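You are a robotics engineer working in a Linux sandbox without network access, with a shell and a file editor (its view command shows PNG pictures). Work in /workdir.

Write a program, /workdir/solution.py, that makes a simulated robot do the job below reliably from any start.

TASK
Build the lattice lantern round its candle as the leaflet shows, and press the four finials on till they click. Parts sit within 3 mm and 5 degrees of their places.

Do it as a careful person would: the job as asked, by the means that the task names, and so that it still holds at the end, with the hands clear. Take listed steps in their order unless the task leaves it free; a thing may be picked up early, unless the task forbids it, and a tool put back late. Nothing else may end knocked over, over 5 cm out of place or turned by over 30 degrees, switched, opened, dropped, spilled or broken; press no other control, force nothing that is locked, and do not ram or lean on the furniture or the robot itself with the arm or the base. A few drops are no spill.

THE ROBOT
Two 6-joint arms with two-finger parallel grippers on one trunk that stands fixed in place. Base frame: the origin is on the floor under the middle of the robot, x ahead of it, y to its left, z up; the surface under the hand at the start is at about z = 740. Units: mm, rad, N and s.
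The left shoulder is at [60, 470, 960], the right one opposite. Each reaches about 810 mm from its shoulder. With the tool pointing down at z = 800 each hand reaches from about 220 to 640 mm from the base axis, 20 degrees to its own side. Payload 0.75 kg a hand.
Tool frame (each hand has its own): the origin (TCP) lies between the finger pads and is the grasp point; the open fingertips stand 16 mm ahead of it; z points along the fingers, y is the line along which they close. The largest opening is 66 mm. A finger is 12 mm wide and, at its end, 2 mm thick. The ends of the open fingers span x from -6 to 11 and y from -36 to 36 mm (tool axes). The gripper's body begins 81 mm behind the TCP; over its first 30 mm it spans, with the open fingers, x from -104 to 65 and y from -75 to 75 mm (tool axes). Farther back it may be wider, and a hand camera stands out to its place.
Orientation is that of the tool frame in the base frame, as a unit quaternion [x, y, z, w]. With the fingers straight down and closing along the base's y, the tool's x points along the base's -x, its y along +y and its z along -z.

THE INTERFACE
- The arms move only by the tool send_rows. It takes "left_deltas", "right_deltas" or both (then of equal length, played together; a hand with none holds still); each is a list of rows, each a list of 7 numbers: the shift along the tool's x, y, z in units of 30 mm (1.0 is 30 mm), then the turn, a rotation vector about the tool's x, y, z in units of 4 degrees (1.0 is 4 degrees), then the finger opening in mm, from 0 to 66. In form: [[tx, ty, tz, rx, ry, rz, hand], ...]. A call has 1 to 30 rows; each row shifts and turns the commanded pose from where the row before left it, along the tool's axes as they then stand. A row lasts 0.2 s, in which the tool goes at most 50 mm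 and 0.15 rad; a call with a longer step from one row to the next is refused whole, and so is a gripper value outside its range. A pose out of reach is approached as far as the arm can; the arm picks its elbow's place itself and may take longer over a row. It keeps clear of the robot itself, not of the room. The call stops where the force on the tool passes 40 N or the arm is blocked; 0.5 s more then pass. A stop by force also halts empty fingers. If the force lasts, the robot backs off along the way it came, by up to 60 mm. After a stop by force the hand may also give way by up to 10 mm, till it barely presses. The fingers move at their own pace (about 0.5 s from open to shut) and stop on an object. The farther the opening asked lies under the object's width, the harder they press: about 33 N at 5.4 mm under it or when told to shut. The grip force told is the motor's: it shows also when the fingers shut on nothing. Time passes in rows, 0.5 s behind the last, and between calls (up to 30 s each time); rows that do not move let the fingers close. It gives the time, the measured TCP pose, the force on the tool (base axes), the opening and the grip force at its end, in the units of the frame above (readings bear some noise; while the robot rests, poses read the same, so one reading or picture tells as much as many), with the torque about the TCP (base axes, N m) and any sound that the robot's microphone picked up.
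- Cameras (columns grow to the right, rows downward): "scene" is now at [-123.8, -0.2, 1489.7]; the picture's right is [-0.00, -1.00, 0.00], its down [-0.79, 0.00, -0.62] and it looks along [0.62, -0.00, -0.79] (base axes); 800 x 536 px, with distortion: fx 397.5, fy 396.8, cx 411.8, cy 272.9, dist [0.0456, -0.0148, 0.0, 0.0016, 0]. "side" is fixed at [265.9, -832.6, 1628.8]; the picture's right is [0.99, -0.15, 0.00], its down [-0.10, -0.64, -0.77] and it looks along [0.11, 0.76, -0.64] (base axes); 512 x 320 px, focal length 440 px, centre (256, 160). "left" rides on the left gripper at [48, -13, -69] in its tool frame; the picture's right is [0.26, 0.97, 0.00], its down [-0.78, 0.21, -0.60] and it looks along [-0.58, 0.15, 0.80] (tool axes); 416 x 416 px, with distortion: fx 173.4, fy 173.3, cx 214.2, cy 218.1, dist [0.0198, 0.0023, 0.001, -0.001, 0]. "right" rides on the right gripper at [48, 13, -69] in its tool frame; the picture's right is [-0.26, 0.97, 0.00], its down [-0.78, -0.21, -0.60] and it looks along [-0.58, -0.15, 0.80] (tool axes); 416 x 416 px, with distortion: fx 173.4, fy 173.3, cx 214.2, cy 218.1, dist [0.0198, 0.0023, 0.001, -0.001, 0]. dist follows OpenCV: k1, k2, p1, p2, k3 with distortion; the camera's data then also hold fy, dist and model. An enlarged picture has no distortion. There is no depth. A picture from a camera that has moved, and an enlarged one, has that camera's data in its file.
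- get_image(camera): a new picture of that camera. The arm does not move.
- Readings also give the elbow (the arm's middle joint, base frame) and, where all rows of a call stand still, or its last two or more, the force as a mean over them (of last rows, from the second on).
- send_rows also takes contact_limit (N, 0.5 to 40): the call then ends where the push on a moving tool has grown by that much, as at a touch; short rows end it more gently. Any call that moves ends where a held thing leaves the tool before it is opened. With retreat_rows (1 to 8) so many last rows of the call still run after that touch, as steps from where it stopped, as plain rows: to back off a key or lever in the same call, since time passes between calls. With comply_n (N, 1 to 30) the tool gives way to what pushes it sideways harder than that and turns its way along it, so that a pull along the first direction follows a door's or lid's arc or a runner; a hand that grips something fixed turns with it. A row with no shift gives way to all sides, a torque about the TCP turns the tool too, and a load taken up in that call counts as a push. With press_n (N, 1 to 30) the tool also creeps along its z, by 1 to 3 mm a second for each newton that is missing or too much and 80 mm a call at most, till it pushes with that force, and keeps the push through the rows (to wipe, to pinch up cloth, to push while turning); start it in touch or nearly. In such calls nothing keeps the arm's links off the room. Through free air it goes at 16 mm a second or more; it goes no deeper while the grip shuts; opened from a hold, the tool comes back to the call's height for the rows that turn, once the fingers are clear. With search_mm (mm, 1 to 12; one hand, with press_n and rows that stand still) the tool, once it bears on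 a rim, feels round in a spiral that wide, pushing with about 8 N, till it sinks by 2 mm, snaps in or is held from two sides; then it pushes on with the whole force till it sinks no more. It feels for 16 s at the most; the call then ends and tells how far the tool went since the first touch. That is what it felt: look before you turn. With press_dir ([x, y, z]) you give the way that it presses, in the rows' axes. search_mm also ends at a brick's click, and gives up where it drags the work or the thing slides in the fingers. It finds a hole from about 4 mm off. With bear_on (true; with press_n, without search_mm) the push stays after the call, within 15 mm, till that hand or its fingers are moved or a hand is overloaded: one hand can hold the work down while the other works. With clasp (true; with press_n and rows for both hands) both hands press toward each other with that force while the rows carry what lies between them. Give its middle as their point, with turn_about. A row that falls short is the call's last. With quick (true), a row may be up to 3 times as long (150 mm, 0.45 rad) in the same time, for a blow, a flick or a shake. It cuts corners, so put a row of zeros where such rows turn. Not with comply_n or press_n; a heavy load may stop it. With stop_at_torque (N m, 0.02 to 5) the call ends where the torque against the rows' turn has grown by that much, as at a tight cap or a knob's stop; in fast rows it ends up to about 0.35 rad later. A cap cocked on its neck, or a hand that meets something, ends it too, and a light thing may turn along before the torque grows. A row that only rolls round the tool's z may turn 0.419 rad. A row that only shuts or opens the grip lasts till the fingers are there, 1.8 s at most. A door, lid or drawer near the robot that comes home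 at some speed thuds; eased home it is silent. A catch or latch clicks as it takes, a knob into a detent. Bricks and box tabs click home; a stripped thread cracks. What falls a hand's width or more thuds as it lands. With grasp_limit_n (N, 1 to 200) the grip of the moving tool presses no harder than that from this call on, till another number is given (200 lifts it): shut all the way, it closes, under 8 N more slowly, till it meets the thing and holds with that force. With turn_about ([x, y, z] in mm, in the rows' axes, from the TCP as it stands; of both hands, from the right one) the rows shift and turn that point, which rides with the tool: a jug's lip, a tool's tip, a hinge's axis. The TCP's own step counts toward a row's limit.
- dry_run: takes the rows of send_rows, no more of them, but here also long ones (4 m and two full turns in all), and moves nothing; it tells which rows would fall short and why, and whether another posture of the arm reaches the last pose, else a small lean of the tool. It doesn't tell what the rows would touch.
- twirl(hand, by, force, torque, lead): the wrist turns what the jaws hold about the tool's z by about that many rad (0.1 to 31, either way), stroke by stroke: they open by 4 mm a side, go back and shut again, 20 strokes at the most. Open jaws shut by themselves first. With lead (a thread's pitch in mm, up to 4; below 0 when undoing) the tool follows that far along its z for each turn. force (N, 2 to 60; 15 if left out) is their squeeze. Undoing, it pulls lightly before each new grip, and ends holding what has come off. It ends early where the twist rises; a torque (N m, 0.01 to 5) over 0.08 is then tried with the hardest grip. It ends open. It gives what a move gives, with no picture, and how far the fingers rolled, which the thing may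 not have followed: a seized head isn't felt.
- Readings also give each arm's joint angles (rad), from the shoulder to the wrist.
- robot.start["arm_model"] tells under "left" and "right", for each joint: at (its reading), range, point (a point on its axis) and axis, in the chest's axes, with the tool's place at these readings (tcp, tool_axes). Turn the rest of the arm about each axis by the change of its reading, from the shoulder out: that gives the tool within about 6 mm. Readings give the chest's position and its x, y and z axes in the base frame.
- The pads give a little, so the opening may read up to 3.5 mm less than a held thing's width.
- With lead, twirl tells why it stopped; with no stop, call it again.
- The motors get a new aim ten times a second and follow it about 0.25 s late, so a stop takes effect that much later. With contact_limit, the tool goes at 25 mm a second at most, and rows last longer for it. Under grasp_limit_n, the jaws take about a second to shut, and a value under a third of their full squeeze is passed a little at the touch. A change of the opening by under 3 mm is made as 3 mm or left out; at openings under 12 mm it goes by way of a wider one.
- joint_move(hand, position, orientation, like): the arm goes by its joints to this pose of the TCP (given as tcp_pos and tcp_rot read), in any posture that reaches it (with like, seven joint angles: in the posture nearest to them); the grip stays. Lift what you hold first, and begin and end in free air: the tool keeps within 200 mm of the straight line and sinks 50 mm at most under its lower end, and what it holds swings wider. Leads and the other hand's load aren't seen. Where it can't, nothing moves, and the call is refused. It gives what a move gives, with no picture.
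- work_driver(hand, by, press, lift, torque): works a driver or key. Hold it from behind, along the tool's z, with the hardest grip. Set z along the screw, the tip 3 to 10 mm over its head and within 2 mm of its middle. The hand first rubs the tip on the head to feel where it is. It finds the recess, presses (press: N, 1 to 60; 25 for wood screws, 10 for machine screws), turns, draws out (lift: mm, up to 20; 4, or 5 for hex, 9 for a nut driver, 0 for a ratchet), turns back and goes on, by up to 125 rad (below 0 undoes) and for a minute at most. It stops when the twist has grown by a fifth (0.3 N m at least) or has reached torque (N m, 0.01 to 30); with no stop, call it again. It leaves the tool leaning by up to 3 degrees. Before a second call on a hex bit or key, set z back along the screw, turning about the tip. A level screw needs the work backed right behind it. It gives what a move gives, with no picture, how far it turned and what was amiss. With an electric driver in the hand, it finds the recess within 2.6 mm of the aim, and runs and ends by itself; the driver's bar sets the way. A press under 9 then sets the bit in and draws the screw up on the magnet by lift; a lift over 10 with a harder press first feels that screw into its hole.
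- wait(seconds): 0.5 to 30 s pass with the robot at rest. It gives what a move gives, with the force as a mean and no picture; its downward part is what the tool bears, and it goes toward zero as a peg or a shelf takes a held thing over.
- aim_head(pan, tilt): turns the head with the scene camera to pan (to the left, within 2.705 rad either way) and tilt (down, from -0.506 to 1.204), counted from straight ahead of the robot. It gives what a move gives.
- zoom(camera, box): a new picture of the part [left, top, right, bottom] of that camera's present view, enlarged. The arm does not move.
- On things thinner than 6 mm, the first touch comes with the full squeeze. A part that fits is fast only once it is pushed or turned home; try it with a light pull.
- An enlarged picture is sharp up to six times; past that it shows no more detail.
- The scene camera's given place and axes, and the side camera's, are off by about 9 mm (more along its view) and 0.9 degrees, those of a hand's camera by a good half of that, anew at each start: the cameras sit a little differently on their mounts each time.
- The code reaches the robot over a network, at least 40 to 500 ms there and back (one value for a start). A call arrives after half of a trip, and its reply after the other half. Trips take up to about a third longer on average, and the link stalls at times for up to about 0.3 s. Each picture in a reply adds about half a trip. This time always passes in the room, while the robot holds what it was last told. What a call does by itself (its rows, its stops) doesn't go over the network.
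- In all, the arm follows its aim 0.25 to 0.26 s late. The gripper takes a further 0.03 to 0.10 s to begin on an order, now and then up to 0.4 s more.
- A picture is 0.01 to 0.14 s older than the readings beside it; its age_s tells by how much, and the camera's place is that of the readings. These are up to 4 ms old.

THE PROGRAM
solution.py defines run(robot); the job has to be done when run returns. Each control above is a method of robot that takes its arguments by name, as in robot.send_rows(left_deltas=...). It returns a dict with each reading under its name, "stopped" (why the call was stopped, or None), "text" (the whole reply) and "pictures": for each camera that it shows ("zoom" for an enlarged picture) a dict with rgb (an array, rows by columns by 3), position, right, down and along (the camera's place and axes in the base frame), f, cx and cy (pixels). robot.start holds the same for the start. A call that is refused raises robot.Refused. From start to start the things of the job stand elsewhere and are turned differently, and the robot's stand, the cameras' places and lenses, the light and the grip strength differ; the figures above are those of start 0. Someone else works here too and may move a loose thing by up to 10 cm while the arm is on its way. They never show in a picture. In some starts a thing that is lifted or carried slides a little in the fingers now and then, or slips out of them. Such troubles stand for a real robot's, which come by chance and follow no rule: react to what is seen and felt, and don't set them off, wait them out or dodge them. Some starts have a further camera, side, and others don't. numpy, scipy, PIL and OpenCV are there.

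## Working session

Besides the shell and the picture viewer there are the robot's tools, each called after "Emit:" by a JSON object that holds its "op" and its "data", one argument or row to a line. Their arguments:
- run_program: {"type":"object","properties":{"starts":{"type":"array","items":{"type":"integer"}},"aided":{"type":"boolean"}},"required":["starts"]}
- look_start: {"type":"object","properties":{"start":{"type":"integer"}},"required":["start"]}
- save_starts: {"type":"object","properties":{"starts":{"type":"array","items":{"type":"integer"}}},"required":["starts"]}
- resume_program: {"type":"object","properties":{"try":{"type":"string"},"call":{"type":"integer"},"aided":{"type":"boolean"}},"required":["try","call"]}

Start 0 reads:
t: 0.0
left_tcp_pos: [333.7, 312.3, 981.5]
left_tcp_rot: [0.001, 1.0, 0.005, -0.008]
left_force: [-0.2, -0.7, -0.3]
left_ft_torque: [-0.02, 0.02, 0.01]
left_grip_width: 66.0
left_gripper_force: 0.0
left_joint angles: [0.524, -0.094, 0.0, 1.944, 0.0, 1.311, 0.522]
left_elbow: [86.9, 453.9, 1264.0]
right_tcp_pos: [286.5, -28.9, 1043.7]
right_tcp_rot: [-0.003, 1.0, -0.01, -0.005]
right_force: [-1.1, -0.5, 0.1]
right_ft_torque: [0.01, -0.01, 0.0]
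right_grip_width: 66.0
right_gripper_force: 0.1
right_joint angles: [1.096, 0.545, 0.0, 0.834, 0.0, 1.785, 1.089]
right_elbow: [153.9, -287.0, 1186.2]
chest position: [0.1, 0.1, 960.0]
chest axes: [[1.0, 0.0, 0.0], [0.0, 1.0, 0.0], [0.0, 0.0, 1.0]]
head pan, tilt: [-0.002, 0.904]
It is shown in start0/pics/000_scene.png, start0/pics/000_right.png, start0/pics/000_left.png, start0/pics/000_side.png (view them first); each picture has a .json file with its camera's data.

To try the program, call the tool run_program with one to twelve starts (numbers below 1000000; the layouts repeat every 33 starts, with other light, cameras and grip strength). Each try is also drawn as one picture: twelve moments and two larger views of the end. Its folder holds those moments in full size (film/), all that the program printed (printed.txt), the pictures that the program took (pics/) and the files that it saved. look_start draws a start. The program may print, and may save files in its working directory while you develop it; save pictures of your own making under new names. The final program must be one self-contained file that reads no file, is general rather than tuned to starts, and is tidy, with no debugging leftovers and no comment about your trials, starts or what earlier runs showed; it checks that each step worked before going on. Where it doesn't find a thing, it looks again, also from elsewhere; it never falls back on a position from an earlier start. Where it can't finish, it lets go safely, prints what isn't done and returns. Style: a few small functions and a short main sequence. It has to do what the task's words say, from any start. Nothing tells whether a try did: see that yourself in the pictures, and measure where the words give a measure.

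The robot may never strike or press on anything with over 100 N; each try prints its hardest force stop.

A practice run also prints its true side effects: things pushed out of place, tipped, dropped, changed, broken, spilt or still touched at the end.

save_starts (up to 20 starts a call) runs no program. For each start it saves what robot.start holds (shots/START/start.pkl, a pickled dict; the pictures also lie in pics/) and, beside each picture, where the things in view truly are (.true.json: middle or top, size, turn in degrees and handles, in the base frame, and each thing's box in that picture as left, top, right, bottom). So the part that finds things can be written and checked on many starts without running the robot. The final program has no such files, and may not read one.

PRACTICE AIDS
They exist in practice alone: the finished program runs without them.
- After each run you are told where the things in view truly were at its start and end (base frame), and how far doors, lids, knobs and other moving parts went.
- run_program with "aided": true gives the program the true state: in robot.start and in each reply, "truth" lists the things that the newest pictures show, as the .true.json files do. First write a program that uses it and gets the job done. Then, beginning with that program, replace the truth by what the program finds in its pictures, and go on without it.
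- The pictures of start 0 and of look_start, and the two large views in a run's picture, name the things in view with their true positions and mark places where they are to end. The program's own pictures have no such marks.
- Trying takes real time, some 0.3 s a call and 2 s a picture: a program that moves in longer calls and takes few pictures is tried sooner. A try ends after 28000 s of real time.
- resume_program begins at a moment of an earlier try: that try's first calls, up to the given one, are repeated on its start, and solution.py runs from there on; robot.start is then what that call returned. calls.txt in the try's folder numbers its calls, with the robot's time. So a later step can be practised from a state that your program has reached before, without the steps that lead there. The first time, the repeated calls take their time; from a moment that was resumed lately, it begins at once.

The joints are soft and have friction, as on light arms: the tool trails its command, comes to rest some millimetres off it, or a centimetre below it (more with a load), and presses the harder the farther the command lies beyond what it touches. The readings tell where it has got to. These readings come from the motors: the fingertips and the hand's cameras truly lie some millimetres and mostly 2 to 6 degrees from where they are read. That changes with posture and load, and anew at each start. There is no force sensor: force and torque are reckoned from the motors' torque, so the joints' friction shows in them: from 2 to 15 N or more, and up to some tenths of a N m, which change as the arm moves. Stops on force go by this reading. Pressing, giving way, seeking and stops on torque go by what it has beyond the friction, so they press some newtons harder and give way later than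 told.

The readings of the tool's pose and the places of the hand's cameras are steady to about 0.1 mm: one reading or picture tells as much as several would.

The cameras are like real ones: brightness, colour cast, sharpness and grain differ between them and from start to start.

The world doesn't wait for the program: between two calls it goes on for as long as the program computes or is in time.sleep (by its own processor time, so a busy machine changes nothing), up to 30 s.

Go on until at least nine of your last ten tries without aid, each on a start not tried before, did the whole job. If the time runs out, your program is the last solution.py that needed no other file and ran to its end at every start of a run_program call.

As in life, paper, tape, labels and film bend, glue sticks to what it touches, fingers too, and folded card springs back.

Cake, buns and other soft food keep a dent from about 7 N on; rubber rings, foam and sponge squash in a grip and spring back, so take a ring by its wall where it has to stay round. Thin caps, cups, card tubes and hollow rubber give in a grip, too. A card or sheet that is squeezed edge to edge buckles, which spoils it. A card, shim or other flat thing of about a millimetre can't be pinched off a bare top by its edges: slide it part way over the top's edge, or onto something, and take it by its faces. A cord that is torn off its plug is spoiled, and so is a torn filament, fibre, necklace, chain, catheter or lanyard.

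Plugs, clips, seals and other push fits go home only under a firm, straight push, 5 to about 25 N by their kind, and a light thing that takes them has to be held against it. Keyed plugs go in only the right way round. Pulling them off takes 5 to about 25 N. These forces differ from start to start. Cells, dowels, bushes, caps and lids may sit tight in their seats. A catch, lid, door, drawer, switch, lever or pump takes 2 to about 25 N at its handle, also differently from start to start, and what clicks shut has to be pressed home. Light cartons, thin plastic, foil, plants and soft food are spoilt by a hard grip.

```bash
cd /workdir; ls -laR . | head -50; cat start0/pics/*.json; nproc; free -g; python3 -c "import numpy, scipy, cv2, PIL; print(numpy.__version__, scipy.__version__, cv2.__version__, PIL.__version__)"
```

```text
.:
total 16
drwxr-xr-x  4 agent agent 4096 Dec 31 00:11 .
drwxr-xr-x 22 root  root  4096 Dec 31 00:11 ..
drwxr-xr-x  2 agent agent 4096 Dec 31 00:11 pics
drwxr-xr-x  3 agent agent 4096 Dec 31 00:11 start0

./pics:
total 8
drwxr-xr-x 2 agent agent 4096 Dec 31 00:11 .
drwxr-xr-x 4 agent agent 4096 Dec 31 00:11 ..

./start0:
total 12
drwxr-xr-x 3 agent agent 4096 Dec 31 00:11 .
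drwxr-xr-x 4 agent agent 4096 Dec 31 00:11 ..
drwxr-xr-x 2 agent agent 4096 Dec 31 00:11 pics

./start0/pics:
total 1272
drwxr-xr-x 2 agent agent   4096 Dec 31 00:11 .
drwxr-xr-x 3 agent agent   4096 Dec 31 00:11 ..
-rw-r--r-- 1 agent agent    269 Jan  1  1970 000_left.json
-rw-r--r-- 1 agent agent 242704 Jan  1  1970 000_left.png
-rw-r--r-- 1 agent agent    273 Jan  1  1970 000_right.json
-rw-r--r-- 1 agent agent 264957 Jan  1  1970 000_right.png
-rw-r--r-- 1 agent agent    269 Jan  1  1970 000_scene.json
-rw-r--r-- 1 agent agent 515926 Jan  1  1970 000_scene.png
-rw-r--r-- 1 agent agent    192 Jan  1  1970 000_side.json
-rw-r--r-- 1 agent agent 249020 Jan  1  1970 000_side.png
{"position": [286.2, 298.6, 1051.2], "right": [-0.2558, 0.9666, 0.0138], "down": [0.7851, 0.1994, 0.5863], "along": [0.564, 0.1608, -0.81], "f": 173.4, "cx": 214.2, "cy": 218.1, "fy": 173.3, "dist": [0.0198, 0.0023, 0.001, -0.001, 0], "model": "radial", "age_s": 0.119}{"position": [239.7, -14.6, 1112.7], "right": [0.2484, 0.9684, -0.0228], "down": [0.7835, -0.187, 0.5926], "along": [0.5695, -0.1651, -0.8052], "f": 173.4, "cx": 214.2, "cy": 218.1, "fy": 173.3, "dist": [0.0198, 0.0023, 0.001, -0.001, 0], "model": "radial", "age_s": 0.103}{"position": [-123.8, -0.2, 1489.7], "right": [-0.0021, -1.0, 0.0], "down": [-0.7858, 0.0017, -0.6185], "along": [0.6185, -0.0013, -0.7858], "f": 397.5, "cx": 411.8, "cy": 272.9, "fy": 396.8, "dist": [0.0456, -0.0148, 0.0, 0.0016, 0], "model": "radial", "age_s": 0.101}{"position": [265.9, -832.6, 1628.8], "right": [0.9888, -0.149, 0.0], "down": [-0.096, -0.6369, -0.765], "along": [0.114, 0.7564, -0.644], "f": 439.6, "cx": 256.0, "cy": 160.0, "age_s": 0.131}2
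               total        used        free      shared  buff/cache   available
Mem:               3           0           3           0           0           3
Swap:              0           0           0
2.3.5 1.16.1 4.12.0 12.3.0
```

View /workdir/start0/pics/000_scene.png

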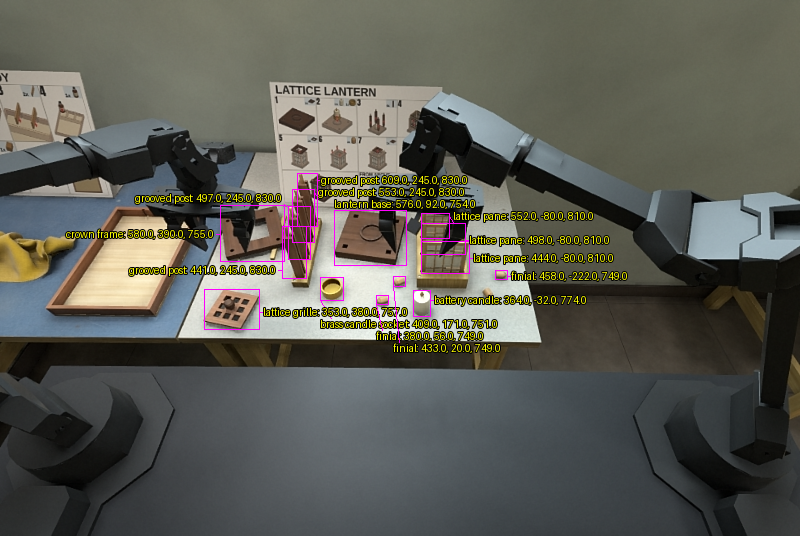

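View /workdir/start0/pics/000_right.png

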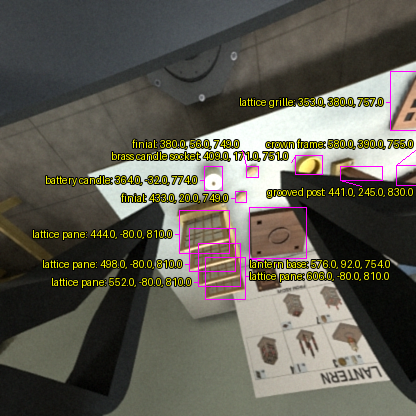

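View /workdir/start0/pics/000_left.png

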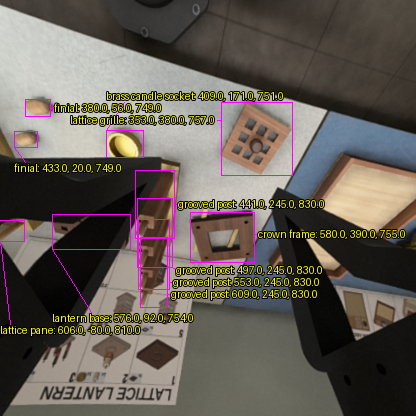

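View /workdir/start0/pics/000_side.png

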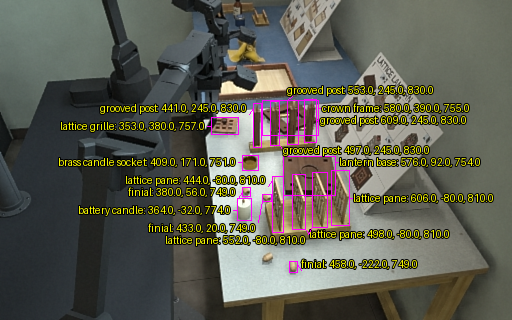

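Emit:
{"op": "save_starts", "data": {
  "starts": [0,1,2,3,4,5,6,7,8,9,10,11,12,13,14,15,16,17,18,19]
}}

```text
shots/0: start.pkl, pics/000_scene.true.json, pics/000_right.true.json, pics/000_left.true.json, pics/000_side.true.json
shots/1: start.pkl, pics/000_scene.true.json, pics/000_right.true.json, pics/000_left.true.json, pics/000_side.true.json
shots/2: start.pkl, pics/000_scene.true.json, pics/000_right.true.json, pics/000_left.true.json, pics/000_side.true.json
shots/3: start.pkl, pics/000_scene.true.json, pics/000_right.true.json, pics/000_left.true.json, pics/000_side.true.json
shots/4: start.pkl, pics/000_scene.true.json, pics/000_right.true.json, pics/000_left.true.json, pics/000_side.true.json
shots/5: start.pkl, pics/000_scene.true.json, pics/000_right.true.json, pics/000_left.true.json, pics/000_side.true.json
shots/6: start.pkl, pics/000_scene.true.json, pics/000_right.true.json, pics/000_left.true.json, pics/000_side.true.json
shots/7: start.pkl, pics/000_scene.true.json, pics/000_right.true.json, pics/000_left.true.json, pics/000_side.true.json
shots/8: start.pkl, pics/000_scene.true.json, pics/000_right.true.json, pics/000_left.true.json, pics/000_side.true.json
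shots/9: start.pkl, pics/000_scene.true.json, pics/000_right.true.json, pics/000_left.true.json, pics/000_side.true.json
shots/10: start.pkl, pics/000_scene.true.json, pics/000_right.true.json, pics/000_left.true.json, pics/000_side.true.json
shots/11: start.pkl, pics/000_scene.true.json, pics/000_right.true.json, pics/000_left.true.json, pics/000_side.true.json
shots/12: start.pkl, pics/000_scene.true.json, pics/000_right.true.json, pics/000_left.true.json, pics/000_side.true.json
shots/13: start.pkl, pics/000_scene.true.json, pics/000_right.true.json, pics/000_left.true.json, pics/000_side.true.json
shots/14: start.pkl, pics/000_scene.true.json, pics/000_right.true.json, pics/000_left.true.json, pics/000_side.true.json
shots/15: start.pkl, pics/000_scene.true.json, pics/000_right.true.json, pics/000_left.true.json, pics/000_side.true.json
shots/16: start.pkl, pics/000_scene.true.json, pics/000_right.true.json, pics/000_left.true.json, pics/000_side.true.json
shots/17: start.pkl, pics/000_scene.true.json, pics/000_right.true.json, pics/000_left.true.json, pics/000_side.true.json
shots/18: start.pkl, pics/000_scene.true.json, pics/000_right.true.json, pics/000_left.true.json, pics/000_side.true.json
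shots/19: start.pkl, pics/000_scene.true.json, pics/000_right.true.json, pics/000_left.true.json, pics/000_side.true.json
```

```bash
cd /workdir; ls shots shots/0 shots/0/pics; cat shots/0/pics/*scene.true.json
```

```text
shots:
0
1
10
11
12
13
14
15
16
17
18
19
2
3
4
5
6
7
8
9

shots/0:
pics
start.pkl

shots/0/pics:
000_left.json
000_left.png
000_left.true.json
000_right.json
000_right.png
000_right.true.json
000_scene.json
000_scene.png
000_scene.true.json
000_side.json
000_side.png
000_side.true.json
{"time_s": 0.0, "things": [{"name": "lantern base", "centre": [576.0, 92.0, 754.0], "size": [150.0, 150.0, 28.0], "yaw": -99.0, "tilt": 0, "foot_top_z": [740.0, 768.0], "box": [334, 210, 406, 265]}, {"name": "brass candle socket", "centre": [409.0, 171.0, 751.0], "size": [48.0, 48.0, 22.0], "yaw": 29.0, "tilt": 0, "foot_top_z": [740.0, 762.0], "box": [320, 277, 343, 300]}, {"name": "battery candle", "centre": [364.0, -32.0, 774.0], "size": [37.0, 37.0, 68.0], "yaw": 42.0, "tilt": 0, "foot_top_z": [740.0, 808.0], "box": [413, 290, 430, 316]}, {"name": "grooved post", "centre": [441.0, 245.0, 830.0], "size": [20.0, 20.0, 170.0], "yaw": -90.0, "tilt": 0, "foot_top_z": [745.0, 915.0], "box": [282, 226, 306, 278]}, {"name": "grooved post", "centre": [497.0, 245.0, 830.0], "size": [20.0, 20.0, 170.0], "yaw": -90.0, "tilt": 0, "foot_top_z": [745.0, 915.0], "box": [288, 206, 310, 259]}, {"name": "grooved post", "centre": [553.0, 245.0, 830.0], "size": [20.0, 20.0, 170.0], "yaw": -90.0, "tilt": 0, "foot_top_z": [745.0, 915.0], "box": [292, 189, 314, 242]}, {"name": "grooved post", "centre": [609.0, 245.0, 830.0], "size": [20.0, 20.0, 170.0], "yaw": -90.0, "tilt": 0, "foot_top_z": [745.0, 915.0], "box": [297, 173, 317, 226]}, {"name": "lattice pane", "centre": [444.0, -80.0, 810.0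], "size": [97.0, 5.0, 129.0], "yaw": -90.0, "tilt": 0, "foot_top_z": [746.0, 875.0], "box": [421, 241, 469, 273]}, {"name": "lattice pane", "centre": [498.0, -80.0, 810.0], "size": [97.0, 5.0, 129.0], "yaw": -90.0, "tilt": 0, "foot_top_z": [746.0, 875.0], "box": [421, 223, 465, 254]}, {"name": "lattice pane", "centre": [552.0, -80.0, 810.0], "size": [97.0, 5.0, 129.0], "yaw": -90.0, "tilt": 0, "foot_top_z": [746.0, 875.0], "box": [421, 213, 449, 238]}, {"name": "lattice pane", "centre": [606.0, -80.0, 810.0], "size": [97.0, 5.0, 129.0], "yaw": -90.0, "tilt": 0, "foot_top_z": [746.0, 875.0]}, {"name": "crown frame", "centre": [580.0, 390.0, 755.0], "size": [140.0, 140.0, 14.0], "yaw": -158.0, "tilt": 0, "foot_top_z": [748.0, 762.0], "box": [220, 205, 284, 261]}, {"name": "lattice grille", "centre": [353.0, 380.0, 757.0], "size": [84.0, 84.0, 35.0], "yaw": -102.0, "tilt": 0, "foot_top_z": [740.0, 775.0], "box": [204, 289, 259, 329]}, {"name": "finial", "centre": [458.0, -222.0, 749.0], "size": [18.0, 18.0, 25.0], "yaw": -135.0, "tilt": 90, "foot_top_z": [740.0, 758.0], "box": [495, 270, 507, 279]}, {"name": "finial", "centre": [380.0, 56.0, 749.0], "size": [18.0, 18.0, 25.0], "yaw": 72.0, "tilt": 90, "foot_top_z": [740.0, 758.0], "box": [376, 295, 388, 304]}, {"name": "finial", "centre": [433.0, 20.0, 749.0], "size": [18.0, 18.0, 25.0], "yaw": 81.0, "tilt": 90, "foot_top_z": [740.0, 758.0], "box": [393, 276, 405, 286]}]}
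```

Emit:
{"op": "save_starts", "data": {
  "starts": [20,21,22,23,24,25,26,27,28,29,30,31,32]
}}

```text
shots/20: start.pkl, pics/000_scene.true.json, pics/000_right.true.json, pics/000_left.true.json, pics/000_side.true.json
shots/21: start.pkl, pics/000_scene.true.json, pics/000_right.true.json, pics/000_left.true.json, pics/000_side.true.json
shots/22: start.pkl, pics/000_scene.true.json, pics/000_right.true.json, pics/000_left.true.json, pics/000_side.true.json
shots/23: start.pkl, pics/000_scene.true.json, pics/000_right.true.json, pics/000_left.true.json, pics/000_side.true.json
shots/24: start.pkl, pics/000_scene.true.json, pics/000_right.true.json, pics/000_left.true.json, pics/000_side.true.json
shots/25: start.pkl, pics/000_scene.true.json, pics/000_right.true.json, pics/000_left.true.json, pics/000_side.true.json
shots/26: start.pkl, pics/000_scene.true.json, pics/000_right.true.json, pics/000_left.true.json, pics/000_side.true.json
shots/27: start.pkl, pics/000_scene.true.json, pics/000_right.true.json, pics/000_left.true.json, pics/000_side.true.json
shots/28: start.pkl, pics/000_scene.true.json, pics/000_right.true.json, pics/000_left.true.json, pics/000_side.true.json
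shots/29: start.pkl, pics/000_scene.true.json, pics/000_right.true.json, pics/000_left.true.json, pics/000_side.true.json
shots/30: start.pkl, pics/000_scene.true.json, pics/000_right.true.json, pics/000_left.true.json, pics/000_side.true.json
shots/31: start.pkl, pics/000_scene.true.json, pics/000_right.true.json, pics/000_left.true.json, pics/000_side.true.json
shots/32: start.pkl, pics/000_scene.true.json, pics/000_right.true.json, pics/000_left.true.json, pics/000_side.true.json
```

```bash
cd /workdir; python3 -c "
import pickle
s=pickle.load(open('shots/0/start.pkl','rb'))
for k,v in s.items():
    if k=='pictures':
        for c,p in v.items(): print(c,{a:(b.shape if a=='rgb' else b) for a,b in p.items()})
    else: print(k,v)
"
python3 -c "
from PIL import Image
ims=[Image.open(f'shots/{i}/pics/000_scene.png').crop((100,40,700,400)) for i in range(9)]
W=Image.new('RGB',(1800,1080))
for i,m in enumerate(ims): W.paste(m,((i%3)*600,(i//3)*360))
W.save('/tmp/m.png')
"
```

```text
stopped None
text t: 0.0
left_tcp_pos: [333.7, 312.3, 981.5]
left_tcp_rot: [0.001, 1.0, 0.005, -0.008]
left_force: [-0.2, -0.7, -0.3]
left_ft_torque: [-0.02, 0.02, 0.01]
left_grip_width: 66.0
left_gripper_force: 0.0
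left_joint angles: [0.524, -0.094, 0.0, 1.944, 0.0, 1.311, 0.522]
left_elbow: [86.9, 453.9, 1264.0]
right_tcp_pos: [286.5, -28.9, 1043.7]
right_tcp_rot: [-0.003, 1.0, -0.01, -0.005]
right_force: [-1.1, -0.5, 0.1]
right_ft_torque: [0.01, -0.01, 0.0]
right_grip_width: 66.0
right_gripper_force: 0.1
right_joint angles: [1.096, 0.545, 0.0, 0.834, 0.0, 1.785, 1.089]
right_elbow: [153.9, -287.0, 1186.2]
chest position: [0.1, 0.1, 960.0]
chest axes: [[1.0, 0.0, 0.0], [0.0, 1.0, 0.0], [0.0, 0.0, 1.0]]
head pan, tilt: [-0.002, 0.904]
t 0.0
left_tcp_pos [333.7, 312.3, 981.5]
left_tcp_rot [0.001, 1.0, 0.005, -0.008]
left_force [-0.2, -0.7, -0.3]
left_ft_torque [-0.02, 0.02, 0.01]
left_grip_width 66.0
left_gripper_force 0.0
left_joint angles [0.524, -0.094, 0.0, 1.944, 0.0, 1.311, 0.522]
left_elbow [86.9, 453.9, 1264.0]
right_tcp_pos [286.5, -28.9, 1043.7]
right_tcp_rot [-0.003, 1.0, -0.01, -0.005]
right_force [-1.1, -0.5, 0.1]
right_ft_torque [0.01, -0.01, 0.0]
right_grip_width 66.0
right_gripper_force 0.1
right_joint angles [1.096, 0.545, 0.0, 0.834, 0.0, 1.785, 1.089]
right_elbow [153.9, -287.0, 1186.2]
chest position [0.1, 0.1, 960.0]
chest axes [[1.0, 0.0, 0.0], [0.0, 1.0, 0.0], [0.0, 0.0, 1.0]]
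head pan, tilt [-0.002, 0.904]
scene {'position': array([-1.2380e+02, -2.0000e-01,  1.4897e+03]), 'right': array([-0.0021, -1.    ,  0.    ]), 'down': array([-0.7858,  0.0017, -0.6185]), 'along': array([ 0.6185, -0.0013, -0.7858]), 'f': 397.5, 'cx': 411.8, 'cy': 272.9, 'fy': 396.8, 'dist': array([ 0.0456, -0.0148,  0.    ,  0.0016,  0.    ]), 'model': 'radial', 'age_s': 0.101, 'rgb': (536, 800, 3)}
right {'position': array([ 239.7,  -14.6, 1112.7]), 'right': array([ 0.2484,  0.9684, -0.0228]), 'down': array([ 0.7835, -0.187 ,  0.5926]), 'along': array([ 0.5695, -0.1651, -0.8052]), 'f': 173.4, 'cx': 214.2, 'cy': 218.1, 'fy': 173.3, 'dist': array([ 0.0198,  0.0023,  0.001 , -0.001 ,  0.    ]), 'model': 'radial', 'age_s': 0.103, 'rgb': (416, 416, 3)}
left {'position': array([ 286.2,  298.6, 1051.2]), 'right': array([-0.2558,  0.9666,  0.0138]), 'down': array([0.7851, 0.1994, 0.5863]), 'along': array([ 0.564 ,  0.1608, -0.81  ]), 'f': 173.4, 'cx': 214.2, 'cy': 218.1, 'fy': 173.3, 'dist': array([ 0.0198,  0.0023,  0.001 , -0.001 ,  0.    ]), 'model': 'radial', 'age_s': 0.119, 'rgb': (416, 416, 3)}
side {'position': array([ 265.9, -832.6, 1628.8]), 'right': array([ 0.9888, -0.149 ,  0.    ]), 'down': array([-0.096 , -0.6369, -0.765 ]), 'along': array([ 0.114 ,  0.7564, -0.644 ]), 'f': 439.6, 'cx': 256.0, 'cy': 160.0, 'age_s': 0.131, 'rgb': (320, 512, 3)}
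arm_model {'left': {'at': [0.5236, -0.09355, 0.0, 1.94395, -0.0007, 1.31022, 0.52098], 'range': [[-3.05433, 3.05433], [-1.81514, 1.22173], [0.0, 0.0], [0.03491, 3.10669], [-3.05433, 3.05433], [-1.8326, 2.19911], [-3.05433, 3.05433]], 'point': [[60.0, 470.0, -48.0], [60.0, 470.0, 0.0], [60.0, 470.0, 0.0], [87.1, 454.4, 304.2], [253.6, 358.2, 249.0], [336.8, 310.2, 221.4], [335.1, 311.2, 116.7]], 'axis': [[0.0, 0.0, -1.0], [0.5, 0.866, 0.0], [0.0, 0.0, 0.0], [0.5, 0.866, 0.0], [-0.8324, 0.4806, 0.276], [0.5001, 0.8659, 0.0007], [0.0162, -0.0101, 0.9998]], 'slides': [False, False, False, False, False, False, False], 'tcp': [333.7, 312.2, 21.7], 'tool_axes': [[-0.9999, 0.0019, 0.0154], [0.002, 0.9999, 0.0101], [-0.0154, 0.0101, -0.9998]]}, 'right': {'at': [1.09659, 0.54402, 0.0, 0.83462, 0.00017, 1.78634, 1.08996], 'range': [[-3.05433, 3.05433], [-1.81514, 1.22173], [0.0, 0.0], [0.03491, 3.10669], [-3.05433, 3.05433], [-1.8326, 2.19911], [-3.05433, 3.05433]], 'point': [[60.0, -470.0, -48.1], [60.0, -470.0, 0.0], [60.0, -470.0, 0.0], [154.2, -286.5, 225.9], [243.8, -111.9, 264.1], [288.6, -24.5, 283.2], [287.5, -26.7, 178.4]], 'axis': [[0.0, 0.0, 1.0], [-0.8897, 0.4566, 0.0], [0.0, 0.0, 0.0], [-0.8897, 0.4566, 0.0], [0.4482, 0.8733, 0.191], [-0.8897, 0.4566, 0.0002], [-0.0109, -0.0207, -0.9997]], 'slides': [False, False, False, False, False, False, False], 'tcp': [286.5, -28.7, 83.5], 'tool_axes': [[-0.9999, -0.0059, 0.0102], [-0.0061, 0.9998, -0.0206], [-0.0101, -0.0207, -0.9997]]}}
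```

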